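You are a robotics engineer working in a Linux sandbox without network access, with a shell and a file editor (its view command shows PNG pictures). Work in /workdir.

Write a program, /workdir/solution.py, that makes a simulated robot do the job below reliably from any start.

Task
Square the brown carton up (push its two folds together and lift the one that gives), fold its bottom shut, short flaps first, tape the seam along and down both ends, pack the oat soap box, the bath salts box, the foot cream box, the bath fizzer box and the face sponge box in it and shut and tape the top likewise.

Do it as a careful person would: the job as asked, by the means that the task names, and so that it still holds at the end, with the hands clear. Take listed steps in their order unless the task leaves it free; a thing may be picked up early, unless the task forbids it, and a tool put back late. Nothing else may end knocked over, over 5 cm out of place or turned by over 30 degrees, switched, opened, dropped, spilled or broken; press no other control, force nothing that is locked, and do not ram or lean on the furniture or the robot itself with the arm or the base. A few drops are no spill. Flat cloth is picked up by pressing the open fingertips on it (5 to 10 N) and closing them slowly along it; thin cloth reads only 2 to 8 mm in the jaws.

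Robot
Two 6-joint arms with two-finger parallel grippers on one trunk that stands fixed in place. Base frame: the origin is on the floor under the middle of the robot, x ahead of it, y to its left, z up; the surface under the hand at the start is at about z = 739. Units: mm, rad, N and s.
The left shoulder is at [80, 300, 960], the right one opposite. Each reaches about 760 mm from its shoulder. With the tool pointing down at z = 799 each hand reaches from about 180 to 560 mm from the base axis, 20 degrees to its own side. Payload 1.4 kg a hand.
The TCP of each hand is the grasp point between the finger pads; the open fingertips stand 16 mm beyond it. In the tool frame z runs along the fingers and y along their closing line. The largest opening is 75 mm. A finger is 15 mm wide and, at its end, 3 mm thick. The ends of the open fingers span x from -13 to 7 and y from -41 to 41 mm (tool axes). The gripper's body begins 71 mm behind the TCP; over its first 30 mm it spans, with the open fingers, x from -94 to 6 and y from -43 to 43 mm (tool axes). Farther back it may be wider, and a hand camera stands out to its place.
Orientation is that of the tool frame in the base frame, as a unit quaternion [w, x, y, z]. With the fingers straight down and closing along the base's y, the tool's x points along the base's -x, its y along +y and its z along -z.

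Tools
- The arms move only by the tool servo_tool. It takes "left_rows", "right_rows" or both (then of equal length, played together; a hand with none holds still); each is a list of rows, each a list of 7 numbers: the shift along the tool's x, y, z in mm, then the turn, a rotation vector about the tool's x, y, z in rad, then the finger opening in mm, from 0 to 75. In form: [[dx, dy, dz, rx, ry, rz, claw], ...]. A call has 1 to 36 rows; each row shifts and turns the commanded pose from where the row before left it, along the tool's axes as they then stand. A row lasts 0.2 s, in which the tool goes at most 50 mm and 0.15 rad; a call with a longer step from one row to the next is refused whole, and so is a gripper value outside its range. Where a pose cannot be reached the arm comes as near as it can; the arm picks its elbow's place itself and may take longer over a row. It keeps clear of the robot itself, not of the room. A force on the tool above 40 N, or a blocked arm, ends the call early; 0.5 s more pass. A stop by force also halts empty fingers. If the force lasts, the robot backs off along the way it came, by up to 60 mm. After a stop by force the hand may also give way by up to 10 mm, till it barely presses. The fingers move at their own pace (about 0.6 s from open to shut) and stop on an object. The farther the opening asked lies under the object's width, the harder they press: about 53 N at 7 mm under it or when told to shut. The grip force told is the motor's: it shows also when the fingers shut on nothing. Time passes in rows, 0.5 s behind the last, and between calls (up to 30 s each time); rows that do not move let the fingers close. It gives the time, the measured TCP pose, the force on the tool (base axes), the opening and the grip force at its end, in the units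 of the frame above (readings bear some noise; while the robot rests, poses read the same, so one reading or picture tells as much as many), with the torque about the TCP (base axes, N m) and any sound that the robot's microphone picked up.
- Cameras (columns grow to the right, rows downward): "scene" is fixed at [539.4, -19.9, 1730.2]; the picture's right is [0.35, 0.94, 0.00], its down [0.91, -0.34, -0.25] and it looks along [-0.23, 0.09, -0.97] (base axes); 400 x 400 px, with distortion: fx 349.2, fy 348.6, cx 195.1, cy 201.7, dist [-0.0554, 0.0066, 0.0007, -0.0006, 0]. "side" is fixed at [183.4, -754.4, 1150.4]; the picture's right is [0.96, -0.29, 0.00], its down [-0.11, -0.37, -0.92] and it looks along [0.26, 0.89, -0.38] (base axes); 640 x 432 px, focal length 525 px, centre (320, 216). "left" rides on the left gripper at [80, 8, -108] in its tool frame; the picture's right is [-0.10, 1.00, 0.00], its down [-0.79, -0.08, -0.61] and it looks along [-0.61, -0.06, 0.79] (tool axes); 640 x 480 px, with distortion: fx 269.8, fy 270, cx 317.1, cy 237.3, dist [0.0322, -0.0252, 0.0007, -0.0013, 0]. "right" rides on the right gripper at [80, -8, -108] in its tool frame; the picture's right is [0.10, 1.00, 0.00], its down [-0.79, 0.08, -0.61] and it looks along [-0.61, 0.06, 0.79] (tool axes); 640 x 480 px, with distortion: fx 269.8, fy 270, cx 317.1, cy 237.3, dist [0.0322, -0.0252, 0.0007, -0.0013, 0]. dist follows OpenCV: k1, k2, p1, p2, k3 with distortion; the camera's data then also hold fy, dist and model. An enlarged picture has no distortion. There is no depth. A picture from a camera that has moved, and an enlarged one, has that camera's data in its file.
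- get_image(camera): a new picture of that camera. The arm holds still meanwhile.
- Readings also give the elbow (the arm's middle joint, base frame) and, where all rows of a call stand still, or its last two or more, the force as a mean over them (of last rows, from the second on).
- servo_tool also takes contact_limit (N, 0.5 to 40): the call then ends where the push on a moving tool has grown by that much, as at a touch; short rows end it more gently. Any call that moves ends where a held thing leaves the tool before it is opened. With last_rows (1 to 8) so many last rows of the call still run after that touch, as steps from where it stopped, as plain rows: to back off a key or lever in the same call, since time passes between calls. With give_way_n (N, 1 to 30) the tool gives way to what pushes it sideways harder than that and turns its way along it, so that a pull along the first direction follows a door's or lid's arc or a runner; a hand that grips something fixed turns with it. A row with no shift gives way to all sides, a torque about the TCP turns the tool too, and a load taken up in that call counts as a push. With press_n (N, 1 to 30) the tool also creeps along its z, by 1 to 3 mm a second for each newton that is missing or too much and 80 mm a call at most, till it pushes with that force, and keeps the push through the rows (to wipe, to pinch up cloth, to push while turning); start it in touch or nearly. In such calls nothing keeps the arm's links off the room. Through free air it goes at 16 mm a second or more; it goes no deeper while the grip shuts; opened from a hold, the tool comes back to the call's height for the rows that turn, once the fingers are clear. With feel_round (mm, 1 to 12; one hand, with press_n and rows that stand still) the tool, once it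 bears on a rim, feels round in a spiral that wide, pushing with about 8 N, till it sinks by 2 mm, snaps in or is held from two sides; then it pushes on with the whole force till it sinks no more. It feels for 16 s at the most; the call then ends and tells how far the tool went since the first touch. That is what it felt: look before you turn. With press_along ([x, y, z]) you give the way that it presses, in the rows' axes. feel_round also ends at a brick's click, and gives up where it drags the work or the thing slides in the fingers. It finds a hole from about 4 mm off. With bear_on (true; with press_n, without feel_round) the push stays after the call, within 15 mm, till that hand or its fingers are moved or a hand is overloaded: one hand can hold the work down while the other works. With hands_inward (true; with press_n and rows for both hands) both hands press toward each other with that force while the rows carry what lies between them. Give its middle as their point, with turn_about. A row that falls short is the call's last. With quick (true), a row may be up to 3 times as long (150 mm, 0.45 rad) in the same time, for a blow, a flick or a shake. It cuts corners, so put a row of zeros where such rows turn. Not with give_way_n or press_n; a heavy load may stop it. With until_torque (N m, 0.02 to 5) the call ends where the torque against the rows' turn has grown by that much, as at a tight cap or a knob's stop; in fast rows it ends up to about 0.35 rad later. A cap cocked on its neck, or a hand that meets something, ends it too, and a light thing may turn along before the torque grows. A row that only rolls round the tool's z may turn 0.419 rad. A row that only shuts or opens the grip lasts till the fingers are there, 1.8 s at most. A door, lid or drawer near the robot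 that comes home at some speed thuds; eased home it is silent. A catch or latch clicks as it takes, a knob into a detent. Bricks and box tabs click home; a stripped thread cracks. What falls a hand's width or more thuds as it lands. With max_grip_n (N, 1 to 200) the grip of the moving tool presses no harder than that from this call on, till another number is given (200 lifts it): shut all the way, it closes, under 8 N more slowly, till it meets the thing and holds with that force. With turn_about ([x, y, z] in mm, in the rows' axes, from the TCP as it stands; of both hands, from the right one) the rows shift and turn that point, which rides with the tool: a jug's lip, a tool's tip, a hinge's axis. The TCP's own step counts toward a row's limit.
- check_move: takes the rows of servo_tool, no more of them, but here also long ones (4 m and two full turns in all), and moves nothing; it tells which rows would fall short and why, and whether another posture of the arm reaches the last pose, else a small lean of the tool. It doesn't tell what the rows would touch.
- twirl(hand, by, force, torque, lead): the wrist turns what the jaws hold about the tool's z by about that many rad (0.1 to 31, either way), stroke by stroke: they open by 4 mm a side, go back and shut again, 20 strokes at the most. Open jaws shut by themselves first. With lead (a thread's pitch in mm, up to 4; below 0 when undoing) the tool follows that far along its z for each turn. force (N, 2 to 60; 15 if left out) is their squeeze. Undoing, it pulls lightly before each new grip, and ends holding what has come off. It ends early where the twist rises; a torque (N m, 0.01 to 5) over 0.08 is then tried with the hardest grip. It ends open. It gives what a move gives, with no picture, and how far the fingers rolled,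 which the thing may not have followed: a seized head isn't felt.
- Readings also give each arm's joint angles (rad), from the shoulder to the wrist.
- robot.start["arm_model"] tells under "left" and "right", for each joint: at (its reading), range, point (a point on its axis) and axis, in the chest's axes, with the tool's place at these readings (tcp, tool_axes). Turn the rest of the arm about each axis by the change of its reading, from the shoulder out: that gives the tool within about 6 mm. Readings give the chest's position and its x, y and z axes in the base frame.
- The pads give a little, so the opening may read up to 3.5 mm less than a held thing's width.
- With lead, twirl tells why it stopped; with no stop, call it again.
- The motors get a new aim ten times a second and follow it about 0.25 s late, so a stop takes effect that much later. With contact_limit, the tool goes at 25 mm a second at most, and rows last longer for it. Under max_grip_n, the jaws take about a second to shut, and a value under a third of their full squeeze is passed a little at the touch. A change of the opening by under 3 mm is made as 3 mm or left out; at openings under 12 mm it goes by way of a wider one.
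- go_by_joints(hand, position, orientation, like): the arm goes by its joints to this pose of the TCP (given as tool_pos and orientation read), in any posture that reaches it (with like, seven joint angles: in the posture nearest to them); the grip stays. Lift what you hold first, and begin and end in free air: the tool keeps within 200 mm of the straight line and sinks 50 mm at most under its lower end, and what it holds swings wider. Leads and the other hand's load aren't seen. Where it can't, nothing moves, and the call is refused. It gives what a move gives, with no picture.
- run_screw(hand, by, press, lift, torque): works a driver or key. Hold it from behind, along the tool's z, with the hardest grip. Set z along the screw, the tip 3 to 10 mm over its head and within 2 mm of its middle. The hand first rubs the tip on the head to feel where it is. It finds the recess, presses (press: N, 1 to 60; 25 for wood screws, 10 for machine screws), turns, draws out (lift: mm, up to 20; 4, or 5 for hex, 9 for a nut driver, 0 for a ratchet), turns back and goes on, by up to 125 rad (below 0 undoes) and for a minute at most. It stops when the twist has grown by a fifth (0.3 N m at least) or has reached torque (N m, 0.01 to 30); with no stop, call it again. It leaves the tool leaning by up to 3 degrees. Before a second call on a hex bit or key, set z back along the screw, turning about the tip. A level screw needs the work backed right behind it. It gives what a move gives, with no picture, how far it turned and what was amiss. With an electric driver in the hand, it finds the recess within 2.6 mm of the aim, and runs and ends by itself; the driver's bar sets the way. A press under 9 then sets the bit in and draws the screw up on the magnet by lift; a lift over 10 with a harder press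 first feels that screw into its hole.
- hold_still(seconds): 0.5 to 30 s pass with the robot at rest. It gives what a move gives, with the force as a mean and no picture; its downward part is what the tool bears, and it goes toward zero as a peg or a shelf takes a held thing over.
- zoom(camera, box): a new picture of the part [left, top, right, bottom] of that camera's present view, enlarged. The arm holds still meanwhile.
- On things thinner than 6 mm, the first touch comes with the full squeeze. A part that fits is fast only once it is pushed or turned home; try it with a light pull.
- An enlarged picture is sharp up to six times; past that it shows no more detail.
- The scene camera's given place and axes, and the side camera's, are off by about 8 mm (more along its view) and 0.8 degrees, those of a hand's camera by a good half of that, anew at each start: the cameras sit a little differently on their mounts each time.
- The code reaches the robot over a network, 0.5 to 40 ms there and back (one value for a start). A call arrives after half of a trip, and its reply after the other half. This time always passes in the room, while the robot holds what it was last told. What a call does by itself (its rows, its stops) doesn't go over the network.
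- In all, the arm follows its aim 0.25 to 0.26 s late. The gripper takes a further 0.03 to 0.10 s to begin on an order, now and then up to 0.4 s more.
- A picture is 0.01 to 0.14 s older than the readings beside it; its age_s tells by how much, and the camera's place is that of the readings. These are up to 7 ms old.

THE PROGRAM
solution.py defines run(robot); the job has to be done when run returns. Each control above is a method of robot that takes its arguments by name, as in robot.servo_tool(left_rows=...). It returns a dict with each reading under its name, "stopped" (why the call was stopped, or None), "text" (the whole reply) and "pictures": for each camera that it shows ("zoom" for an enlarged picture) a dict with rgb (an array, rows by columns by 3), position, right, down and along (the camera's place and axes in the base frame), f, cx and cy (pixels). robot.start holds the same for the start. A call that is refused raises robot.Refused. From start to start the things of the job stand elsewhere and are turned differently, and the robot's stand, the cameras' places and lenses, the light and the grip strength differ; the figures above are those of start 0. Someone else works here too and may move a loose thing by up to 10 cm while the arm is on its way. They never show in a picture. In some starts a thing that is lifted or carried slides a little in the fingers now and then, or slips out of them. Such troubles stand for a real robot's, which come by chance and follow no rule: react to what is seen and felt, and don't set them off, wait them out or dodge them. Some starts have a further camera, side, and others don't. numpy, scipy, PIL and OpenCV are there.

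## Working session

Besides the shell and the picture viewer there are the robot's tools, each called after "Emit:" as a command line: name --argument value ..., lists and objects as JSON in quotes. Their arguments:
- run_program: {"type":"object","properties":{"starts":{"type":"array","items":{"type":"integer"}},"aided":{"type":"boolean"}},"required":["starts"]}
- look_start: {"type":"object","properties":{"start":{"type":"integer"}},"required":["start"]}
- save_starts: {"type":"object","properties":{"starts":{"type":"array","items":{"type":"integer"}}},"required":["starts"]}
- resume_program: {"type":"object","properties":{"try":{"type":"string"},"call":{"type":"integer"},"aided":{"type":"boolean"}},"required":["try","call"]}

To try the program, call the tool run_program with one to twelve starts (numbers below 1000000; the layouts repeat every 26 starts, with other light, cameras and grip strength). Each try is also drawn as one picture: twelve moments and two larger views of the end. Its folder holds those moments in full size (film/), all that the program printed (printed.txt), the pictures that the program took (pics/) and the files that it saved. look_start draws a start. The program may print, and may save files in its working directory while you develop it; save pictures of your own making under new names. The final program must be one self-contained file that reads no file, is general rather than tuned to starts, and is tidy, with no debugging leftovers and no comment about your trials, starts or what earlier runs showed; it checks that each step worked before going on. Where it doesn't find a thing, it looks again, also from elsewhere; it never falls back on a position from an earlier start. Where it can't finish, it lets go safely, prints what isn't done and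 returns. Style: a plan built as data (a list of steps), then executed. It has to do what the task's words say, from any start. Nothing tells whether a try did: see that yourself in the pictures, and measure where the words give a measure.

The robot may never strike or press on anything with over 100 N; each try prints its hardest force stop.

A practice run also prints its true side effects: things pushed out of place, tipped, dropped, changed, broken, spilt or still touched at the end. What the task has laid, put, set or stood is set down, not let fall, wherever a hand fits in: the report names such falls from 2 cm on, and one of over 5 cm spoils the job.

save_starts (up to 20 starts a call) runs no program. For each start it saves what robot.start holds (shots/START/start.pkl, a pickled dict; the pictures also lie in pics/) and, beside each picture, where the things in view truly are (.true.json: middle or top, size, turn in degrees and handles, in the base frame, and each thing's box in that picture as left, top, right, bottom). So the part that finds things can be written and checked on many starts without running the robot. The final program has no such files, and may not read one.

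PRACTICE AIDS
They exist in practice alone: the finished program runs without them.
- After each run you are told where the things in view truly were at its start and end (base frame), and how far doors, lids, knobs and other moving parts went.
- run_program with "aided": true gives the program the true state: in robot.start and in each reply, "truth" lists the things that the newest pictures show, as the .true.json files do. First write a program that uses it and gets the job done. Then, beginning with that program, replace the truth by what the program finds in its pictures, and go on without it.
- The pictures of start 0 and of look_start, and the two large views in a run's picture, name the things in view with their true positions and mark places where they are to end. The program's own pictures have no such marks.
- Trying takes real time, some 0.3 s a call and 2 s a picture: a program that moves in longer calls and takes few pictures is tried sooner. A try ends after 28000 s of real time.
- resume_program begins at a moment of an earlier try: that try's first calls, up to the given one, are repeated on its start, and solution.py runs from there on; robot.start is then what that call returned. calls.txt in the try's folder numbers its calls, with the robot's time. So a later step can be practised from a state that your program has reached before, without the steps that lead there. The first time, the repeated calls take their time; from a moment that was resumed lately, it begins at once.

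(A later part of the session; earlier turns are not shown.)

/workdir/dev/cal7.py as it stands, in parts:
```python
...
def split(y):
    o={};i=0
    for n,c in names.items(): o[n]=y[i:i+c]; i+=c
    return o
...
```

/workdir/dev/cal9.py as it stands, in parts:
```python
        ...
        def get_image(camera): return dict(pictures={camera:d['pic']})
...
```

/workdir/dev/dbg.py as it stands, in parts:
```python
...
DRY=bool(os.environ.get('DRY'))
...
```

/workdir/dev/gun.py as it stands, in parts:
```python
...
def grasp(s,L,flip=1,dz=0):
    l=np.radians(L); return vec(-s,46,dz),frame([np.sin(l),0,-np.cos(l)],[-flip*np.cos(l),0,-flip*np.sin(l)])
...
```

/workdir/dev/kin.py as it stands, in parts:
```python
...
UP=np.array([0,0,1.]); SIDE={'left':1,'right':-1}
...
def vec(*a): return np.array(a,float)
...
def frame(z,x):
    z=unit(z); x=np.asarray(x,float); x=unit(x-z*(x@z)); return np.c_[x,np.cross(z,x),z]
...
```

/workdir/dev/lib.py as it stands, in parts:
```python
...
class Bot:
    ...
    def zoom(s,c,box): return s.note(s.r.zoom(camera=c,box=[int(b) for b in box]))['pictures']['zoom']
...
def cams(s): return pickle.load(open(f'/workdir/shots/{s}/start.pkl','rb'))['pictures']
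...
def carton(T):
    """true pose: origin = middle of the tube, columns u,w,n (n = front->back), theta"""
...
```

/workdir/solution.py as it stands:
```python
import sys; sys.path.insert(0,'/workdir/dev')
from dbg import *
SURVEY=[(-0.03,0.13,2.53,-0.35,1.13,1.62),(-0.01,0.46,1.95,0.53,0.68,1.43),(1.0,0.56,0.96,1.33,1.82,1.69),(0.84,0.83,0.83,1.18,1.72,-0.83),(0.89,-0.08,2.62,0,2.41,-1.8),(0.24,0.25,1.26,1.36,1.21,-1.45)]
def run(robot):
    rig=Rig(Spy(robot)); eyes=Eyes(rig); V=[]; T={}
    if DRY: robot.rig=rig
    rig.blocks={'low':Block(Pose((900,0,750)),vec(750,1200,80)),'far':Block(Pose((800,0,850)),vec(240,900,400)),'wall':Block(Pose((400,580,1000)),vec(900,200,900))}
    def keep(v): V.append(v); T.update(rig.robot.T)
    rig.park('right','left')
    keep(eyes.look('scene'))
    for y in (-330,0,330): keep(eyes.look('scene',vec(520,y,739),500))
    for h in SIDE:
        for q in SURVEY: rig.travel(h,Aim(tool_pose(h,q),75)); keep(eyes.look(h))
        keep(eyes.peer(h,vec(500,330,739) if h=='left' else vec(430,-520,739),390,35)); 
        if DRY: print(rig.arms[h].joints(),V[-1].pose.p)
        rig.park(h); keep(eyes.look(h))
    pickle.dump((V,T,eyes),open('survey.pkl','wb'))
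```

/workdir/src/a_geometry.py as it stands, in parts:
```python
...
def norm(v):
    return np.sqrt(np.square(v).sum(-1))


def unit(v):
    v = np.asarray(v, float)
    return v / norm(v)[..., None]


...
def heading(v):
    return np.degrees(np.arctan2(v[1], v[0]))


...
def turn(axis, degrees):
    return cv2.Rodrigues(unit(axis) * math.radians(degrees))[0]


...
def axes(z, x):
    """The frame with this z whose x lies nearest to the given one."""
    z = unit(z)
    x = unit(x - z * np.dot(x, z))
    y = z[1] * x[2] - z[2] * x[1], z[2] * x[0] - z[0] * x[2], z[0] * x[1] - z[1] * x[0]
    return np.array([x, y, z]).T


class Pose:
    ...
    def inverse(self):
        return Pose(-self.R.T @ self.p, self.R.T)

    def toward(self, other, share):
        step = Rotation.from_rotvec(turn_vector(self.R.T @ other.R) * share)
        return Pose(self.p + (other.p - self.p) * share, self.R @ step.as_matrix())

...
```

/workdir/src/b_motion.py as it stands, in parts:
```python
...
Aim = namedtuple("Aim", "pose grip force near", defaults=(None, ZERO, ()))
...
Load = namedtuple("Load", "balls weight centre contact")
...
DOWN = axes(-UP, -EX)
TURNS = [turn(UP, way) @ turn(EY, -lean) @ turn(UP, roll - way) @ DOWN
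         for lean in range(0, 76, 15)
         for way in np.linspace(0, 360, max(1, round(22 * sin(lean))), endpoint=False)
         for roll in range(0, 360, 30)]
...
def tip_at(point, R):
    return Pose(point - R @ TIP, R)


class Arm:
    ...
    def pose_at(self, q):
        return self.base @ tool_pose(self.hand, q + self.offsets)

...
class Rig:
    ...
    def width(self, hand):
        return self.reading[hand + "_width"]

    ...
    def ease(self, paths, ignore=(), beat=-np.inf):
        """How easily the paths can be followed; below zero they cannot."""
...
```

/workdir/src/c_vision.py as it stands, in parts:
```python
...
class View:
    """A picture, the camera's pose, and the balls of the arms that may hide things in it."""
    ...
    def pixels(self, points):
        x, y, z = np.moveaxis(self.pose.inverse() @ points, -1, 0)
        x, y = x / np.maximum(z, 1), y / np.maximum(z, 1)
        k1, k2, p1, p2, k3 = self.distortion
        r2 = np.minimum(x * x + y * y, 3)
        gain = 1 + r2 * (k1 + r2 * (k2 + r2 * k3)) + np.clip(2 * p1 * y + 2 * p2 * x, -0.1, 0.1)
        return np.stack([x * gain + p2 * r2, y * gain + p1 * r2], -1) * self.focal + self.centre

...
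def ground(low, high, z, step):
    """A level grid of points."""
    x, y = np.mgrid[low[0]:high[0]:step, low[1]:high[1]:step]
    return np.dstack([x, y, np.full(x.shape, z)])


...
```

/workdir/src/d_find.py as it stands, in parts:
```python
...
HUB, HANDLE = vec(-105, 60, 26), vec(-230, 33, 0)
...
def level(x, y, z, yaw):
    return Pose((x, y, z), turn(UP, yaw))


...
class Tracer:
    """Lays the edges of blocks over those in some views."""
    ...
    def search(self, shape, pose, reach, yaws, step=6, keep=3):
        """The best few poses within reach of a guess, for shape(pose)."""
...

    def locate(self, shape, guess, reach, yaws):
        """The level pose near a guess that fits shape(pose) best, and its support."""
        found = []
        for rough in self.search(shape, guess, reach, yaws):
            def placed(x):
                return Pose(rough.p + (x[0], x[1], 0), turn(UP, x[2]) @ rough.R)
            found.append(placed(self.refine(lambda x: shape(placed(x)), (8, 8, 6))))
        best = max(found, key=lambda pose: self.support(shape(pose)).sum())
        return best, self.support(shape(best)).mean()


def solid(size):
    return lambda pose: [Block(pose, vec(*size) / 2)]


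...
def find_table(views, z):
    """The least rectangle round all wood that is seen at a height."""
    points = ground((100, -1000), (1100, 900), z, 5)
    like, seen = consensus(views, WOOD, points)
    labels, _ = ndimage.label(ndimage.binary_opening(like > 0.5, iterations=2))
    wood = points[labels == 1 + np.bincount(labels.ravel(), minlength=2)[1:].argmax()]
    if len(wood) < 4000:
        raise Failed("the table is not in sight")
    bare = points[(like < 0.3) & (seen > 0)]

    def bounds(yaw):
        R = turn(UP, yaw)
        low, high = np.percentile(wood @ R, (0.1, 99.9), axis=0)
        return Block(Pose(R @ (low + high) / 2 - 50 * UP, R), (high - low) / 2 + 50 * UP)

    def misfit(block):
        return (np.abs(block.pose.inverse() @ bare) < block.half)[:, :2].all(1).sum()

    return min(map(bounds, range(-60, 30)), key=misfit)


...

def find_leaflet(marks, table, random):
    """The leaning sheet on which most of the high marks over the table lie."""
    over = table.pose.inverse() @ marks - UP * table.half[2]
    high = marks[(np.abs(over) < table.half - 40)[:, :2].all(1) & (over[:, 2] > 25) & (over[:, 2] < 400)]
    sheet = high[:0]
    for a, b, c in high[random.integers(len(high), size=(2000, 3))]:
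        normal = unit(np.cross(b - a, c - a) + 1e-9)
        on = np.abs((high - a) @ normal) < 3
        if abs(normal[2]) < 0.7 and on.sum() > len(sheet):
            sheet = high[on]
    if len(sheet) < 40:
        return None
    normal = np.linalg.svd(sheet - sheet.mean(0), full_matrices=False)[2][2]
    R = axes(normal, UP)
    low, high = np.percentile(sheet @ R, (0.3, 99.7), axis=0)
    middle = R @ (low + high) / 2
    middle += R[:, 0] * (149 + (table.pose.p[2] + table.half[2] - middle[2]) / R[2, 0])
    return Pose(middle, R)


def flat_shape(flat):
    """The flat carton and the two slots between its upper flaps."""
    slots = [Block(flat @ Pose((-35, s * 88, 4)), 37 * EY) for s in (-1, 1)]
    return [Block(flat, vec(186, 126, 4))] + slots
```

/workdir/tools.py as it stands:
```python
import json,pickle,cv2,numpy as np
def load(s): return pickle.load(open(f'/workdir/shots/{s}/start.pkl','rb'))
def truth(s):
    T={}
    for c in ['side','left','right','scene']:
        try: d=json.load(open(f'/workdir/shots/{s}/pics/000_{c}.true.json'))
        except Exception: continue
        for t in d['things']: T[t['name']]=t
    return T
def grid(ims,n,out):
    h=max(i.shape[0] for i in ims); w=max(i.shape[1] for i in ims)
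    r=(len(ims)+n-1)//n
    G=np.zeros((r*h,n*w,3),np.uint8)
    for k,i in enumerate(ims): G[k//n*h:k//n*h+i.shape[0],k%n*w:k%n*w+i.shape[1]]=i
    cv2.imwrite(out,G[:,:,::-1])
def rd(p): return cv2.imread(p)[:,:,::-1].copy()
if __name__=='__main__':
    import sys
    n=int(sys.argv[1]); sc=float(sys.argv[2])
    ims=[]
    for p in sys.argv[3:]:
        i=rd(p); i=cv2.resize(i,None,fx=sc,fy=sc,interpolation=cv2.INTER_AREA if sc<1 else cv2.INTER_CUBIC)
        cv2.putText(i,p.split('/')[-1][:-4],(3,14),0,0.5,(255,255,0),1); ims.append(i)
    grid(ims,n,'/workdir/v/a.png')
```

View /workdir/v/a.png

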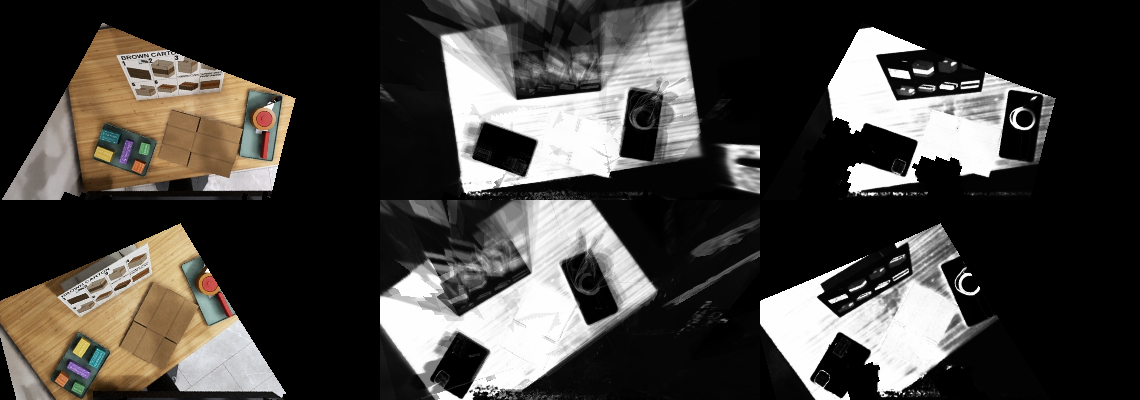

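```bash
cd /workdir && ls runs/026_start4 runs/047_start4; for r in 013 026; do cat runs/${r}_start4/solution.py 2>/dev/null; done; python3 - <<'E'
import tools
print([round(tools.truth(s).get('tape tray',{'yaw':999})['yaw']+95) for s in range(26)])
E
```

```text
runs/026_start4:
calls.txt
film
film.png
pics
printed.txt
solution.py
state.pkl

runs/047_start4:
calls.txt
film
film.png
pics
printed.txt
solution.py
state2.pkl
import sys; sys.path.insert(0,'/workdir/dev')
from lib import *
def run(robot):
    b=Bot(robot); C=cams(4)
    c=vec(420,-104,736); a=np.radians(-93); u=vec(np.cos(a),np.sin(a),0); w=np.cross(UP,u); c=c-w*20
    RL=frame(u*.9-UP+0.2*w,-w); RR=frame(-u*.9-UP+0.2*w,-w)
    b.goto('right',*tip(c+u*275+UP*80,RR)); b.goto('left',*tip(c-u*125+UP*80,RL))
    z0={'left':touch(b,'left',c-u*128,RL,3)[2]-736,'right':touch(b,'right',c+u*278,RR,3)[2]-736}
    def push(F,zl,zr,gap=0):
        b.move(left=loaded('left',tip(c-u*(113+gap)+UP*(zl+z0['left']),RL,0),u*F),right=loaded('right',tip(c+u*(263+gap)+UP*(zr+z0['right']),RR,0),-u*F),v=10,w=0.05,still=1)
    push(0,-3,3,8); push(0,-3,4.2,4); push(3,-3,4.2); push(15,-3,3); push(15,-3,18); b.img('scene'); b.st('pop')
    RR2=frame(-u*.9-UP+0.5*w,-w)
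    def arc(th,F):
        t=np.radians(th); A=c-u*110+UP*4; Cc=c+u*(110+150*np.cos(t))+UP*(4+150*np.sin(t)); d=unit(Cc-A)
        b.move(left=loaded('left',tip(c-u*113+UP*(z0['left']-3),RL,0),u*F*(d@u)),right=loaded('right',tip(Cc+d*3,RR if th<40 else RR2,0),-d*F),v=10,w=0.05,still=1); b.st(th)
    for th,F in[(15,10),(30,8),(45,6),(60,6),(75,6),(90,6)]: arc(th,F)
    b.img('side'); b.img('scene')
    b.by('right',u*80,v=8); b.st('free'); b.img('side')
    b.by('right',u*80+UP*50); b.by('left',-u*20+UP*40); b.st('free'); b.img('scene');b.note(robot.hold_still(seconds=10)); b.st('10s')
import sys; sys.path.insert(0,'/workdir/dev')
from lib import *
def run(robot):
    b=Bot(robot); C=cams(4)
    def snap(n,side=0):
        if side: b.zoom('side',[130,90,430,350])
        b.img('scene'); b.st(n,['right'])
    M=rot(UP,-99); u,w=M[:,0],M[:,1]; o=vec(425,-104,736); P=lambda *a:o+M@a
    p0,R=b.pose('right')
    b.move(right=loaded('right',(p0,R,0),-UP*8-u*3),v=5,still=2)
    p,Q=b.pose('left')
    b.move(left=[(p-u*20+UP*20,Q,0),(p-u*130+UP*140-w*50,Q,0)],v=20); snap('one hand')
    c,_,th,o=carton(b.T) if not os.environ.get('DRY') else (0,0,105,0)
    p0=b.pose('right')[0]; e=lambda a:150*(u*np.cos(np.radians(a))+UP*np.sin(np.radians(a)))
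    for a,f in ((105,10),(120,9),(135,7),(150,5)):
        b.move(right=loaded('right',(p0+e(a)-e(th),R,0),-UP*f-u*2.5),v=10,still=1); snap(a,a==150)
    for a in (135,120,105,90):
        b.move(right=(p0+e(a)-e(th)+UP*5,R,0),v=10,still=1); snap(a)
    b.by('right',UP*40+u*30,v=10); snap('all free',1)
    robot.hold_still(seconds=5); snap('5s')
[1094, 1094, 1094, 1094, 1094, 1094, 1094, 1094, 1094, 1094, 1094, 1094, 1094, 1094, 1094, 1094, 1094, 1094, 1094, 1094, 1094, 1094, 1094, 1094, 1094, 1094]
```

```bash
cd /workdir && for r in 027 033 039 045 047 049 050; do echo "== $r"; tail -n +3 runs/${r}_start4/solution.py | cut -c1-260; done 2>/dev/null | head -80; grep -h -v '^ ' runs/026_start4/printed.txt | cut -c1-170 | head -14; python3 - <<'E'
import tools
print([round(tools.truth(s).get('brown carton',{'yaw':999})['yaw']+95) for s in range(26)])
E
```

```text
== 027
def turn(b,c0,R0,c1,R1,d,beta=45,F=6,g=60):
    be=np.radians(beta); d=R0.T@d; H={}
    for h in SIDE:
        n=vec(SIDE[h],0,0)*(-np.sign(R0[1,0])); H[h]=(n,frame(n*np.sin(be)+d*np.cos(be),n))
    def wp(h,c,R,off=0,F=0):
        n,Q=H[h]; return loaded(h,tip(c-R@n*(112+4+off),R@Q,g),R@n*F+UP*(.5 if F else 0))
    b.move(**{h:jpath(b,h,wp(h,c0+UP*60,R0,45),lift=30) for h in SIDE},v=40)
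    b.move(**{h:[wp(h,c0,R0,25),wp(h,c0,R0,0,F)] for h in SIDE},v=15,still=1); b.zoom('side',[130,60,430,350]); b.img('scene'); b.st('pinch')
    rv=Rot.from_matrix(R1@R0.T).as_rotvec(); P=[]
    for t in np.linspace(0,1,7):
        R=Rot.from_rotvec(rv*t).as_matrix()@R0; c=c0+(c1-c0)*t; c[2]=736+np.abs(R[2])@[112,126,77]+15; P.append((c,R))
    b.move(**{h:[wp(h,c,R,0,F) for c,R in P] for h in SIDE},v=20); b.zoom('side',[130,60,430,350]); b.img('scene'); b.st('turned')
    b.move(**{h:[wp(h,c1,R1,0,F),wp(h,c1,R1,30)] for h in SIDE},v=10); b.zoom('side',[130,60,430,350]); b.img('scene'); b.st('down')
def run(robot):
    b=Bot(robot); b.img('scene'); c,R,th,o=carton(b.T); u,w,n=R.T
    b.by('right',u*50+UP*10)
    turn(b,c,R,vec(420,-80,736+126),rot(UP,10)@rot(u,-90)@R,rot(u,-25)@w)
    print(carton(b.T)[:3])
== 033
def run(robot):
    rig=rig_of(robot); start4(rig); snap(rig,'s',None); c,th=true_carton(rig)
    goal=Pose((385,-60,736+126),turn(UP,10)@c.R@turn(EX,-90))
    stand(rig,c,goal)
    c=goal if DRY else true_carton(rig)[0]
    if abs(c.R[2,1])>.98: short_flaps(rig,top_frame(c))
== 039
def run(robot):
    rig=rig_of(robot); rig.grip('right',40); rig.move({'right':Aim(rig.arms['right'].aim.pose.back(50),40)}); snap(rig,'s',None); c,th=true_carton(rig)
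    short_flaps(rig,top_frame(c))
== 045
def run(robot):
    rig=rig_of(robot); snap(rig,'s',None); c,th=true_carton(rig); top=top_frame(c)
    long_flap_fold(rig,top,-1,['left'])
== 047
def run(robot):
    rig=rig_of(robot); snap(rig,'s',None); c,th=true_carton(rig); top=top_frame(c); h='left'
    rig.blocks['carton']=Block(top+-60*UP,vec(116,79,120))
    rig.travel(h,hold_aim(top,50,110,75,0,y=4))
    for z,g,F,y in ((66,75,0,4),(45,75,3,5),(25,65,8,8),(4,50,15,9)):
        rig.move({h:hold_aim(top,50,z,g,F,y=y)},10,rest=2); rig.robot.get_image(camera=h); snap(rig,z,None,[h])
    if not DRY: top=top_frame(true_carton(rig)[0])
    g=gun_grasp(195,22,-1); L=tape_line(top); p,n=L[0]
    rig.travel('right',Aim((p+35*n)@g,0)); rig.robot.get_image(camera=h); snap(rig,'ready',(150,20,510,360))
== 049
from lib import proj,cams
def zs(rig,p,half=50):
    import tools
    u,v=proj(tools.load(4)['pictures']['scene'],p); rig.robot.zoom(camera='scene',box=[int(u-half),int(v-half),int(u+half),int(v+half)])
def run(robot):
    rig=rig_of(robot); snap(rig,'s',None); c,th=true_carton(rig); top=top_frame(c); h='right'
    a=rig.arms['left'].aim; rig.move({'left':Aim(tip_at(a.pose@TIP,turn(top.R[:,0],7)@a.pose.R),a.grip,-UP*18)})
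    g=gun_grasp(195,22,-1); L=tape_line(top)
    for a,b in ((0,1),(1,3),(3,6),(6,7),(7,8)):
        rig.move({h:[Aim(p@g,0,-n*(4+6*n[2])) for p,n in L[a:b]]},8,rest=2); zs(rig,top@(-70,0,0)); snap(rig,b,(230,130,430,290))
== 050
def run(robot):
    rig=rig_of(robot); snap(rig,'s',None); c,th=true_carton(rig); top=top_frame(c); h='right'; B=(200,110,420,280)
    g=gun_grasp(195,22,-1); X=top.R[:,0]
    def go(x,z,lam,F,n,box=None): rig.move({h:Aim(gun_at(top@(x,0,z),X,lam)@g,0,-UP*F)},8,rest=2); snap(rig,n,box,[h])
    go(-20,3,5,1,'light')
    for z in (12,20,30,45,65,90): go(-20,z,5,0,'up%d'%z,B if z in (20,45,90) else None)
    go(-20,3,5,5,'down'); go(0,3,5,5,'fw',B)
    rig.shift('left',UP*70,speed=8); snap(rig,'left off',B); park(rig,'left')
    go(40,3,15,5,'40'); go(80,3,30,5,'80',B)
    for lam in (0,-15,-30): go(85,3,lam,4,'lam%d'%lam)
    go(85,40,0,0,'off',B)
one hand R e[11  6 20] F[ 0 -2  6] w0 c[ 424 -103  738] y-99 t0 kb0 fb0 lb0 rb0 kt0 lt0 rt0 kw87 lw92 rw92
105 R e[18 12 29] F[1 0 7] w0 c[ 424 -103  738] y-99 t0 kb0 fb0 lb0 rb0 kt0 ft0 rt0 kw73 lw106 rw106
120 R e[15 14 27] F[0 0 5] w0 c[ 424 -103  738] y-99 t0 kb0 fb0 lb0 rb0 kt0 ft0 rt0 kw57 lw122 rw122
135 R e[ 8  9 25] F[-2 -2  8] w0 c[ 425 -103  738] y-98 t0 kb0 fb0 lb0 rb0 kt0 rt0 kw45 lw135 rw135
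150 R e[20 15 46] F[-4 -5 13] w0 c[445 -72 738] y-100 t0 kb0 fb0 lb0 rb0 ft0 rt0 kw45 lw135 rw135
135 R e[1 7 7] F[ 1  1 -1] w0 c[436 -88 738] y-100 t0 kb0 fb0 lb0 rb0 kt0 rt0 kw50 lw129 rw129
120 R e[0 4 5] F[0 1 2] w0 c[436 -88 738] y-100 t0 kb0 fb0 lb0 rb0 kt0 rt0 kw65 lw114 rw114
105 R e[-1  2  1] F[0 1 1] w0 c[436 -88 738] y-100 t0 kb0 fb0 lb0 rb0 kt0 rt0 kw81 lw98 rw98
90 R e[-1  1  0] F[0 0 0] w0 c[436 -88 738] y-100 t0 kb0 fb0 lb0 rb0 kt0 rt0 kw94 lw85 rw85
all free R e[ 0  0 -1] F[0 0 0] w0 c[436 -88 738] y-100 t0 kb0 fb0 lb0 rb0 kt0 lt0 rt0 kw94 lw85 rw85
5s R e[ 0  0 -1] F[0 0 0] w0 c[436 -88 738] y-100 t0 kb0 fb0 lb0 rb0 kt0 lt0 rt0 kw94 lw85 rw85
[-11, -19, 1094, 16, 2, 9, -34, -25, 14, 1094, 67, -19, -10, 2, 2, 13, 1094, 40, 12, 48, 1094, 14, 1094, 48, 16, 4]
```

```bash
cd /workdir && python3 tools.py 3 0.55 $(ls runs/013_start4/pics/*side.png | tail -2|head -1) $(ls runs/026_start4/pics/*zoom*.png | tail -2) $(ls runs/042_start4/pics/*zoom*.png | tail -1) $(ls runs/047_start4/pics/*zoom*.png | tail -1) $(ls runs/050_start4/pics/*zoom*.png | tail -1)
```

```text
ls: cannot access 'runs/042_start4/pics/*zoom*.png': No such file or directory
```

View /workdir/v/a.png

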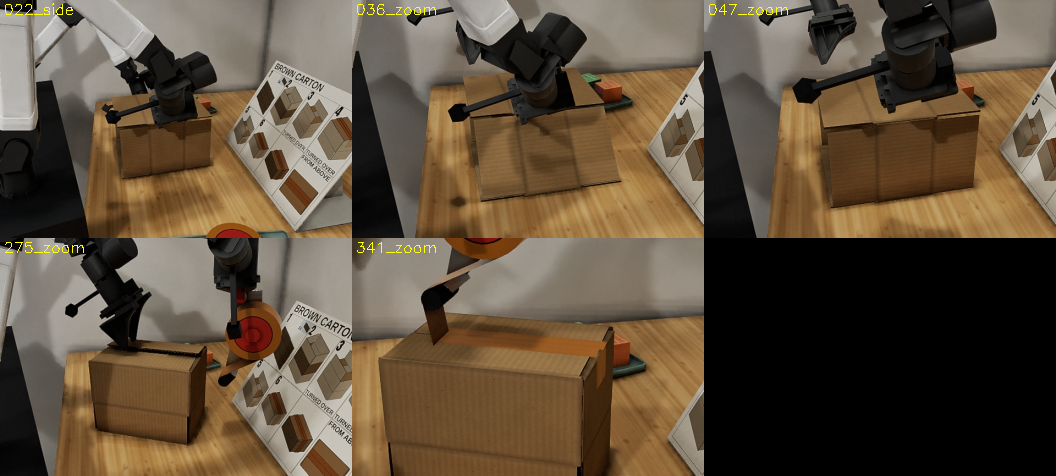

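```bash
cd /workdir && cat > dev/s1.py <<'E'
from f3 import *
import tools
class R0: start=tools.load(4)
rig=Rig(R0)
for h,a in rig.arms.items(): a.aim=Aim(a.pose_at(PARKED),0)
def gun_at(p,X,lam):
    x=-X*sin(lam)-UP*cos(lam); y=-X*cos(lam)+UP*sin(lam); return Pose(p,np.c_[x,y,np.cross(x,y)])
def gun_grasp(s,L,flip): return Pose((-s,33,0),axes(vec(sin(L),0,-cos(L)),-flip*vec(cos(L),0,sin(L))))
GUN_BALLS=np.array([(0,0,z,13) for z in (-18,0,18)]+[(-12,22,z,10) for z in (-18,18)]+[(-45,12,0,26)]+[(-105+29*cos(a),60+29*sin(a),0,28) for a in range(0,360,45)]+[(x,33,0,17) for x in range(-170,-290,-28)],float)
def gun_load(g):
    i=g.inverse(); return Load(np.c_[i@GUN_BALLS[:,:3],GUN_BALLS[:,3]],5,i@(-125,45,-3),i.p)
rig.blocks['table']=Block(Pose((900,0,689)),vec(750,1200,50))
if __name__=='__main__':
 H=int(sys.argv[1])
 for az in (90,105,120,135,150,165):
  print('az',az)
  for x in (380,440,500):
    o='  x%d'%x
    for y in (-160,-80,0,80,160):
        top=level(x,y,739+H,az); X=top.R[:,0]; best=(-9,)
        for s_,L in ((192,22),(192,5)):
            g=gun_grasp(s_,L,-1); rig.arms['right'].load=gun_load(g)
            A=lambda x,z,l:Aim(gun_at(top@(x,0,z),X,l)@g,0)
            P1=[A(-150,-55,8),A(-126,10,8),A(-10,15,5)]; P2=[A(90,15,35),A(120,12,56),A(126,-55,58),A(150,-55,58)]
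            e=rig.ease({'right':P1+P2},['other arm'])
            if e<0: best=max(best,(e,e,-.9,-.9,L)); continue
            e1=rig.best(lambda l,f:{'right':P1,'left':[Aim(top@tip_at(vec(55,0,4),axes(vec(-sin(l),0,-cos(l)),EX*f)),50)]*3},itertools.product((15,25,35,45,55),(1,-1)))[0]
            e2=rig.best(lambda p,R:{'right':P2,'left':[Aim(tip_at(top@p,R),0,near=[Block(top+-50*UP,vec(114,79,52))])]*4},itertools.product([(-70,-50,4),(0,-50,4),(60,-55,4)],TURNS[::5]),enough=.3,least=-.3)[0]
            best=max(best,(min(e,e1,e2),e,e1,e2,L))
        o+=' |%3d%3d%3d L%-2d'%(*[max(-9,round(v*20)) for v in best[1:4]],best[4])
    print(o)
E
export OMP_NUM_THREADS=1; (python3 dev/s1.py 177 > /tmp/c0.txt 2>&1 &  python3 dev/s1.py 105 > /tmp/c1.txt 2>&1; wait); paste /tmp/c0.txt /tmp/c1.txt
```

```text
az 90	az 90
  x380 |  3  6 -6 L5  |  1  7 -6 L5  | -9 -9 -9 L5  | -9 -9 -9 L5  | -9 -9 -9 L5 	  x380 | -5 -9 -9 L22 |  1  2 -6 L5  | -9 -9 -9 L5  | -9 -9 -9 L5  | -9 -9 -9 L5 
  x440 | -5 -9 -9 L22 | -2 -9 -9 L5  | -9 -9 -9 L5  | -9 -9 -9 L5  | -9 -9 -9 L5 	  x440 | -3 -9 -9 L22 | -1 -9 -9 L5  | -9 -9 -9 L5  | -9 -9 -9 L5  | -9 -9 -9 L5 
  x500 |  5  3 -6 L5  | -5 -9 -9 L5  | -9 -9 -9 L5  | -9 -9 -9 L5  | -9 -9 -9 L5 	  x500 | -4 -9 -9 L22 | -4 -9 -9 L5  | -9 -9 -9 L5  | -9 -9 -9 L5  | -9 -9 -9 L5 
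az 105	az 105
  x380 |  6  8  0 L5  | -4 -9 -9 L22 |  0 -9 -9 L5  | -9 -9 -9 L5  | -9 -9 -9 L5 	  x380 |  2  4  2 L5  | -2 -9 -9 L22 |  0  5 -6 L5  | -9 -9 -9 L5  | -9 -9 -9 L5 
  x440 |  8 11 -3 L5  | -2 -9 -9 L22 | -2 -9 -9 L5  | -9 -9 -9 L5  | -9 -9 -9 L5 	  x440 |  8  8 -2 L5  |  0 -9 -9 L22 | -1 -9 -9 L5  | -9 -9 -9 L5  | -9 -9 -9 L5 
  x500 | 11  9 -6 L5  | -3 -9 -9 L22 | -4 -9 -9 L5  | -9 -9 -9 L5  | -9 -9 -9 L5 	  x500 | 10 11 -6 L5  | -1 -9 -9 L22 | -3 -9 -9 L5  | -9 -9 -9 L5  | -9 -9 -9 L5 
az 120	az 120
  x380 | -5 -9 -9 L22 | -5 -9 -9 L22 | -6 -9 -9 L5  | -7 -9 -9 L5  | -9 -9 -9 L5 	  x380 | -5 -9 -9 L22 | -5 -9 -9 L22 | -7 -9 -9 L22 | -8 -9 -9 L5  | -9 -9 -9 L5 
  x440 |  9 14  5 L5  |  6 14  4 L5  |  4 14 -6 L5  | -1 -9 -9 L5  | -9 -9 -9 L5 	  x440 |  4 10  4 L5  |  5 12  3 L5  |  0 -9 -9 L22 |  0 -9 -9 L5  | -9 -9 -9 L5 
  x500 | 10 12 -5 L5  | 13 14 -3 L5  |  0 -9 -9 L22 | -2 -9 -9 L5  | -9 -9 -9 L5 	  x500 |  9 12  4 L22 |  9 12  2 L5  |  9 12 -4 L5  | -2 -9 -9 L5  | -9 -9 -9 L5 
az 135	az 135
  x380 | -9 -9 -9 L5  | -9 -9 -9 L5  | -9 -9 -9 L5  | -9 -9 -9 L5  | -9 -9 -9 L5 	  x380 | -9 -9 -9 L5  | -9 -9 -9 L5  | -9 -9 -9 L5  | -9 -9 -9 L5  | -9 -9 -9 L5 
  x440 |  0 -9 -9 L5  | -2 -9 -9 L5  | -3 -9 -9 L5  | -3 -9 -9 L5  | -5 -9 -9 L5 	  x440 | -2 -9 -9 L5  | -2 -9 -9 L5  | -3 -9 -9 L5  | -3 -9 -9 L5  | -5 -9 -9 L5 
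  x500 |  6  6  5 L22 |  9 14  6 L5  |  9 14  1 L5  |  7 11 -3 L5  |  0 -9 -9 L5 	  x500 |  6 12  6 L22 |  6 12  6 L22 |  5 12  5 L5  |  5 12  2 L5  |  0 11 -6 L5 
az 150	az 150
  x380 | -9 -9 -9 L5  | -9 -9 -9 L5  | -9 -9 -9 L5  | -9 -9 -9 L5  | -9 -9 -9 L5 	  x380 | -9 -9 -9 L5  | -9 -9 -9 L5  | -9 -9 -9 L5  | -9 -9 -9 L5  | -9 -9 -9 L5 
  x440 |  0 -9 -9 L5  | -5 -9 -9 L5  | -7 -9 -9 L5  | -7 -9 -9 L5  | -7 -9 -9 L5 	  x440 | -3 -9 -9 L22 | -5 -9 -9 L5  | -7 -9 -9 L5  | -7 -9 -9 L5  | -7 -9 -9 L5 
  x500 |  1  6  1 L5  |  6  9  6 L5  |  8  8  7 L5  |  5  5  4 L5  | -6 -9 -9 L22	  x500 |  2  5  2 L22 |  2  7  2 L22 |  2  6  2 L22 |  0  3  0 L22 | -1 -9 -9 L22
az 165	az 165
  x380 | -1 -9 -9 L22 | -9 -9 -9 L5  | -9 -9 -9 L5  | -9 -9 -9 L22 | -9 -9 -9 L5 	  x380 | -9 -9 -9 L22 | -9 -9 -9 L5  | -9 -9 -9 L5  | -9 -9 -9 L22 | -9 -9 -9 L5 
  x440 | -1 -9 -9 L22 | -2 -9 -9 L5  | -4 -9 -9 L5  | -5 -9 -9 L5  | -6 -9 -9 L5 	  x440 | -5 -9 -9 L22 | -7 -9 -9 L22 | -4 -9 -9 L5  | -5 -9 -9 L5  | -6 -9 -9 L5 
  x500 | -3 -9 -9 L5  |  0 -9 -9 L5  |  1  1  5 L5  | -1 -9 -9 L5  | -5 -9 -9 L5 	  x500 | -5 -9 -9 L22 | -1 -9 -9 L22 | -1 -9 -9 L22 | -2 -9 -9 L5  | -2 -9 -9 L5 
```

```bash
cd /workdir
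python3 - <<'E'
s=open('src/d_find.py').read()
a=s.index('def find_leaflet'); b=s.index('def flat_shape')
s=s[:a]+'''def find_leaflet(views, table):
    sheet = solid((298, 420, 0))
    guess = table.pose @ Pose(table.half * (-1, 1, 1) + (500, -550, 130), turn(EY, -60))
    for reach, swing in ((80, 12), (200, 40)):
        pose, support = Tracer(views).locate(sheet, guess, reach, range(-swing, swing + 1, 4), 10)
        if support > 0.55:
            break
    return Block(pose, vec(150, 212, 3))


def find_flat(views, guess, reach):
    tracer = Tracer(views)
    for reach, swing in ((reach, reach // 12 * 4), (200, 60)):
        pose, support = tracer.locate(flat_shape, guess, reach, range(-swing, swing + 1, 4), 8)
        if support > 0.45 and tracer.support(flat_shape(pose), [1, 2]).mean() > 0.4:
            return pose


'''+s[b:]
s=s.replace('def locate(self, shape, guess, reach, yaws):','def locate(self, shape, guess, reach, yaws, step=6):').replace('self.search(shape, guess, reach, yaws):','self.search(shape, guess, reach, yaws, step):')
s=s.replace('range(-60, 30)','range(-40, 50)').replace('ground((100, -1000), (1100, 900), z, 5)','ground((0, -1000), (1100, 900), z, 5)')
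s+='''

class Carton(namedtuple("Carton", "pose flaps below skew", defaults=((0,) * 4, 0, 0))):
    """The squared carton. Its x runs along the long walls, its z to the end that is worked on.

    The flaps there go round from +x (short, long, short, long), in degrees inward;
    below is the angle of those at the other end, and skew how far it is from square.
    """

    @property
    def top(self):
        return self.pose @ Pose(51 * UP)

    def bounds(self):
        low, high = 54 if self.below else 126, 54 + 72 * cos(min(90, *np.abs(self.flaps)))
        return Block(self.pose @ Pose(UP * (high - low) / 2), vec(116, 80, (high + low) / 2))

    def panels(self):
        """Four walls, four flaps at the end that is worked on, four at the other."""
        short = turn(UP, -self.skew)
        sides = [Pose(112 * EX, short), level(*short @ EY * 77, 90)]
        sides = [self.pose @ level(0, 0, 0, yaw) @ side for yaw in (0, 180) for side in sides]
        halves = [vec(0, 77, 47), vec(0, 112, 51)] * 2
        panels = list(map(Block, sides, halves))
        for s, angles in ((1, self.flaps), (-1, [self.below] * 4)):
            for side, half, angle in zip(sides, halves, angles):
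                hinge = side @ Pose(s * half[2] * UP, turn(EY, -s * angle))
                panels.append(Block(hinge @ Pose(s * 37.5 * UP), vec(0, half[1] - 3, 37.5)))
        return panels
'''
open('src/d_find.py','w').write(s)
E
cat > src/e_paths.py <<'E'
from d_find import *

# ---------------------------------------------------------------- paths of the hands
# Each function gives {hand: [aims]}; the first aim of a path is clear of the work.


def tip_aim(frame, point, R, grip=0, force=ZERO, near=()):
    """An aim for the fingertips, with place, axes and force given in a frame."""
    return Aim(frame @ tip_at(vec(*point), R), grip, frame.R @ force, near)


def leaning(hand, point, lean):
    """Tool axes that point down and lean away from the hand's shoulder."""
    return turn(UP, heading(point - SHOULDER * (1, SIDE[hand], 1))) @ turn(EY, -lean) @ DOWN


def sliding(first, last, way, along, lean_left, lean_right):
    """Move the flat carton between two fingertips at opposite edges."""
    paths = {}
    for (h, s), lean in zip(SIDE.items(), (lean_left, lean_right)):
        out = s * turn(UP, way) @ EX
        edge = out * (189, 129, 0) + turn(UP, way) @ EY * along - 4 * UP
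        course = [(first, 20, 60, 0), (first, 12, 0, 0)]
        course += [(first.toward(last, t), 0, 0, 5) for t in np.linspace(0, 1, 5)]
        course += [(last, 12, 0, 0), (last, 20, 60, 0)]
        paths[h] = [Aim(tip_at(at @ (edge + gap * out + lift * UP), leaning(h, at @ edge, lean)),
                        0, -force * at.R @ out) for at, gap, lift, force in course]
    return paths


def squaring(flat, lean, ahead, along):
    """Down beside both folds, into them, up with the right one, and on till the carton is square."""
    table = flat @ Pose((-75, along, -7))
    paths = {}
    for h, s in SIDE.items():
        def aim(point, force=ZERO, ahead=ahead):
            return tip_aim(table, point, axes(vec(s * sin(lean), ahead, -cos(lean)), -EY), 0, force)

        fold = vec(75 - 188 * s, 0, 2)
        paths[h] = [aim(fold + (-12 * s, 0, 70)), aim(fold - 10 * s * EX, -2 * UP), aim(fold, 15 * s * EX)]
        for angle, force in ((30, 8), (45, 6), (60, 6), (75, 6), (90, 6)):
            corner = vec(112 + 150 * cos(angle), 0, 5 + 150 * sin(angle))
            across = force * unit(corner + 110 * EX)
            paths[h].append(aim(fold, across[0] * EX - 2 * UP) if h == "left"
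                            else aim(corner, -across, ahead + angle / 400))
    return paths


def overbending(flat, square):
    """Press the raised corner on, far past square, so that the creases set."""
    def aim(angle, down, left, lift=0):
        shift = flat.R @ (150 * cos(angle), 0, 150 * sin(angle) - 150 + lift)
        return Aim(square.pose + shift, 0, -flat.R @ (left, 0, down))

    return {"right": [aim(92, 8, 3), aim(105, 10, 2.5), aim(120, 9, 2.5), aim(136, 8, 2.5),
                      *(aim(angle, 0, 0, 5) for angle in (135, 120, 105, 90)), aim(80, 0, 0, 45)]}


def flap_grasp(carton, side, bend, swing, flip):
    """The tool pose that holds a long flap by its faces."""
    flap = carton @ Pose((0, 77 * side, 51), turn(EX, side * bend))
    z = turn(EY, swing) @ -UP
    return flap @ Pose(62 * UP, axes(z, flip * np.cross(z, EY)))


def standing(first, last, foot, hand, swing, flip):
    """Take the upper long flap of the lying carton and tip it up about its far foot edge."""
    def aim(pose, bend, grip):
        return Aim(flap_grasp(pose, -1, bend, swing, flip), grip)

    before, edge = aim(first + -15 * UP, 22, 70), Pose((0, 79, -foot))
    path = [Aim(before.pose + first.R @ (0, 17, 42), 70), before, aim(first, 22, 20), aim(first, 22, 0)]
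    for t in np.linspace(0, 1, 7)[1:]:
        place = (first @ edge).toward(last @ edge, min(1, 1.5 * t)).p
        path.append(aim(Pose(place, first.toward(last, t).R) @ edge.inverse(), min(22, 44 - 44 * t), 0))
    return {hand: path + [Aim(path[-1].pose, 40), Aim(path[-1].pose.back(55), 40)]}


def carrying(first, last, lift, hand, side, swing, flip):
    """Move the standing carton by a long flap."""
    course = [flap_grasp(first.toward(last, t), side, 0, swing, flip) for t in np.linspace(0, 1, 5)]
    return {hand: [Aim(course[0].back(70), 60), Aim(course[0], 60), Aim(course[0], 0),
                   *(Aim(pose + lift * UP, 0) for pose in course),
                   Aim(course[-1], 0), Aim(course[-1], 40), Aim(course[-1].back(70), 40)]}


def short_folding(top, ahead):
    """The slanted backs of the fingers start both short flaps; the tips then press them far in."""
    paths = {}
    for h, s in SIDE.items():
        path = []
        for angle in (-10, 0, 15, 30, 45, 60, 80, 100, 120, 140):
            lean = np.interp(angle, (15, 75), (5, 36))
            R = axes(np.tan(np.radians([-s * lean, -np.interp(angle, (30, 100), (ahead, 0)), -45])), s * EX)
            hinge, back = vec(110 * s, 0, -4), R @ (-sin(42), 0, -cos(42))
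            out, normal = vec(-s * sin(angle), 0, cos(angle)), vec(s * cos(angle), 0, sin(angle))
            point = hinge + np.interp(angle, (30, 60), (50, 55)) * out + 2 * normal
            if back @ normal < 0:
                point = hinge + 75 * out + 2 * normal - np.interp(angle, (0, 30), (36, 26)) * back
                normal = unit((s * back[2], 0, -s * back[0]))
            path.append(tip_aim(top, point + 4 * normal, R, 0, -normal * np.clip(angle / 5, 0, 6)))
        paths[h] = [Aim(path[0].pose + top.R @ (40 * s, 0, 25), 0)] + path
    return paths


def roof_slope(R):
    """The angle from upright of the shut fingers' side that faces -x."""
    corners = np.array([(x, y, -87) for x in (-78, 6) for y in (-18, 18)]) @ R.T
    return np.degrees(np.arctan2(-corners[:, 0], corners[:, 2])).max()


ROOFS = [(R, roof_slope(R)) for R in TURNS if 52 < roof_slope(R) < 66]


def long_folding(carton, side, hand, roof):
    """Fold one long flap in under the sloping side of the fingers."""
    R, slope = roof
    hinge = carton.top @ level(0, 77 * side, 0, 90 * side)
    other = carton.top @ Pose((0, -77 * side, 0), turn(EX, -side * carton.flaps[2 + side])) @ Pose(37 * UP)
    near = [Block(other, vec(112, 2, 38)), Block(carton.pose, vec(114, 79, 47))]
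    path = []
    for angle in (0, 15, 35, 55, 70, 88):
        out, face = vec(-sin(angle), 0, cos(angle)), max(angle, slope)
        point, normal = 51 * out, vec(cos(face), 0, sin(face))
        if angle < slope:
            point = 75 * out + np.interp(angle, (0, 55), (36, 24)) * vec(sin(slope), 0, -cos(slope))
        force = -unit(normal + 0.2 * UP) * np.interp(angle, (0, 15, 70, 88), (0, 7, 7, 9))
        path.append(tip_aim(hinge, point + 5 * normal, R, 0, force, near))
    return {hand: [Aim(path[0].pose + 60 * UP, 0), *path, Aim(path[-1].pose + 100 * UP, 0)]}


def holding(top, lean, middle=0):
    """One open finger on each long flap presses both shut."""
    R = axes(vec(-sin(lean), 0, -cos(lean)), EX)
    course = ((1, 100, 75, 0), (1, 66, 75, 0), (1, 45, 75, 3), (0.5, 25, 65, 8), (0, 4, 50, 17))
    return {"left": [tip_aim(top, (55, share * middle, z), R, grip, -force * UP)
                     for share, z, grip, force in course]}


GUN_BALLS = np.array([(0, 0, z, 13) for z in (-18, 0, 18)] + [(-12, 22, z, 10) for z in (-18, 18)]
                     + [(HUB[0] + 29 * cos(a), HUB[1] + 29 * sin(a), 0, 28) for a in range(0, 360, 45)]
                     + [(-45, 12, 0, 26)] + [(x, HANDLE[1], 0, 17) for x in range(-170, -290, -28)], float)


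def gun_grasp(lean, flip):
    return Pose((-193, HANDLE[1], 0), axes(vec(sin(lean), 0, -cos(lean)), -flip * EX))


def gun_load(grasp):
    gun = grasp.inverse()
    return Load(np.column_stack([gun @ GUN_BALLS[:, :3], GUN_BALLS[:, 3]]), 5, gun @ (-125, 45, -3), gun.p)


def taping(top, grasp):
    """The roller runs up the right end, along the seam and down the left end."""
    def aim(point, normal, force, lean):
        gun = Pose(point + 12 * normal, axes(EY, vec(-sin(lean), 0, -cos(lean))))
        return Aim(top @ gun @ grasp, 0, -force * top.R @ normal)

    first, last = vec(-114, 0, 3), vec(114, 0, 3)
    course = [(first - (30, 0, 62), -EX, 0, 5), (first - 62 * UP, -EX, 2, 5), (first, -EX, 2, 5),
              (first, unit(UP - EX), 3, 5), (first, UP, 4, 5), (first + 50 * EX, UP, 5, 5),
              (first + 105 * EX, UP, 5, 5), (last - 60 * EX, UP, 5, 30), (last, UP, 4, 56),
              (last, unit(UP + EX), 1, 58), (last, EX, 0.7, 58), (last - 62 * UP, EX, 1.5, 58)]
    return {"right": [aim(*step) for step in course]}


def tipping(first, last, lean, ahead):
    """Two fingertips on the end walls carry the upturned carton over its far foot edge onto its side."""
    edge, paths = Pose((0, -79, -126)), {}
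    for h, s in SIDE.items():
        def aim(t, gap, force, down=0, lift=0):
            upright = (first @ edge).toward(last @ edge @ Pose(ZERO, turn(EX, -90)), min(1, 3 * t))
            point = (Pose(ZERO, turn(EX, 90 * t)) @ edge.inverse()) @ (s * (116 + gap), 43, 33)
            R = axes(vec(-s * sin(lean), -ahead, -cos(lean)), EY)
            return tip_aim(upright, point + lift * UP, R, 0, vec(-s * force, 0, -down))

        paths[h] = [aim(0, 40, 0, 0, 20), aim(0, 8, 0)]
        paths[h] += [aim(t, 0, 6, np.interp(t, (0.25, 0.4), (-0.4, 0.5))) for t in np.linspace(0, 1, 10)]
        paths[h] += [aim(1, 8, 0), aim(1, 40, 0, 0, 20)]
    return paths
E
cat >> dev/dbg.py <<'E'
def true_carton(T,end):
    """Carton from truth; end=-1: z toward the bottom end, +1: toward the top end"""
    from d_find import Carton
    c,R,th,o=_carton(T); z=R[:,1]*end; x=-R[:,0]; e='bottom' if end<0 else 'top'
    names=['left','front','right','back'] if end<0 else ['left','back','right','front']
    return Carton(Pose(c,axes(z,x)),tuple(T.get('%s %s flap'%(n,e),{}).get('now',np.nan) for n in names),90*(end>0),(th-90)*end)
def st(rig,n='',hands=SIDE):
    if DRY: return
    T=rig.robot.T; o=[n]
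    for h in hands: o.append('%s e%s F%s w%.0f'%(h[0].upper(),np.round(rig.pose(h)@rig.arms[h].load.contact-rig.arms[h].aim.pose@rig.arms[h].load.contact).astype(int),np.round(rig.force(h)).astype(int),rig.width(h)))
    try:
        c,R,th,_=_carton(T); o.append('c%s az%d w%d th%.1f'%(np.round(c).astype(int),heading(-R[:,0]),np.degrees(np.arcsin(np.clip(R[2,1],-1,1))),th))
    except Exception: pass
    o.append(' '.join('%s%d'%(''.join(x[0] for x in k.replace('back','kack').split()[:2]),round(T[k]['now'])) for k in sorted(T,key=lambda k:k.split()[::-1]) if 'flap' in k and abs(T[k]['now'])>1))
    print(*o,flush=True)
def snap(rig,n,hands=SIDE,at=None,span=450):
    T={}
    if at is not None and 'side' in rig.cams:
        v=View('side',rig.cams['side'],None); h=min(215,span/2*v.focal[0]/norm(at-v.pose.p)); u,w=np.clip(v.pixels(at),h,v.size-h)
        rig.robot.zoom(camera='side',box=[int(u-h),int(w-h),int(u+h),int(w+h)]); T=rig.robot.T
    rig.robot.get_image(camera='scene'); st(rig,n,hands)
E
grep -n "def carton" -A22 dev/lib.py
```

```text
100:def carton(T):
101-    """true pose: origin = middle of the tube, columns u,w,n (n = front->back), theta"""
102-    th=90
103-    for k in ('left wall','right wall'):
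104-        if k in T: th=T[k]['now']
105-    if 'back wall' in T: th=180-T['back wall']['now']
106-    t=np.radians(th); e=vec(np.cos(t),0,np.sin(t)); m=vec(-e[2],0,e[0]); A=vec(-110,0,2); B=vec(110,0,2); X=vec(1,0,0); Y=vec(0,1,0)
107-    W={'front':(vec(0,0,0),X,51),'back':(150*e+[0,0,4],-X,51),'left':(A+75*e+2*m,-e,47),'right':(B+75*e-2*m,e,47)}
108-    P=[];Q=[];V=[];U=[]
109-    for n,(c,ax,h) in W.items():
110-        k='brown carton' if n=='front' else n+' wall'
111-        if k in T:
112-            P.append(c);Q.append(T[k]['centre'])
113-            if 'axis' in T[k]: V.append(-Y);U.append(T[k]['axis'])
114-        for end,sg in (('bottom',-1),('top',1)):
115-            k=f'{n} {end} flap'
116-            if k in T: P.append(c+Y*h*sg);Q.append(T[k]['pivot']);V.append(-sg*ax);U.append(T[k]['axis'])
117-    P=np.array(P);Q=np.array(Q); R=Rot.align_vectors(np.r_[Q-Q.mean(0),np.array(U)*100],np.r_[P-P.mean(0),np.array(V)*100])[0].as_matrix()
118-    o=Q.mean(0)-R@P.mean(0)
119-    return o+R@(75*e+[0,0,2]),R,th,o
120-def ortho(c,z,x0,x1,y0,y1,res=2):
121-    X,Y=np.meshgrid(np.arange(x1,x0,-res),np.arange(y1,y0,-res),indexing='ij'); uv=proj(c,np.stack([X,Y,X*0+z],-1)).astype(np.float32)
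122-    return cv2.remap(c['rgb'],uv[...,0],uv[...,1],cv2.INTER_LINEAR)
```

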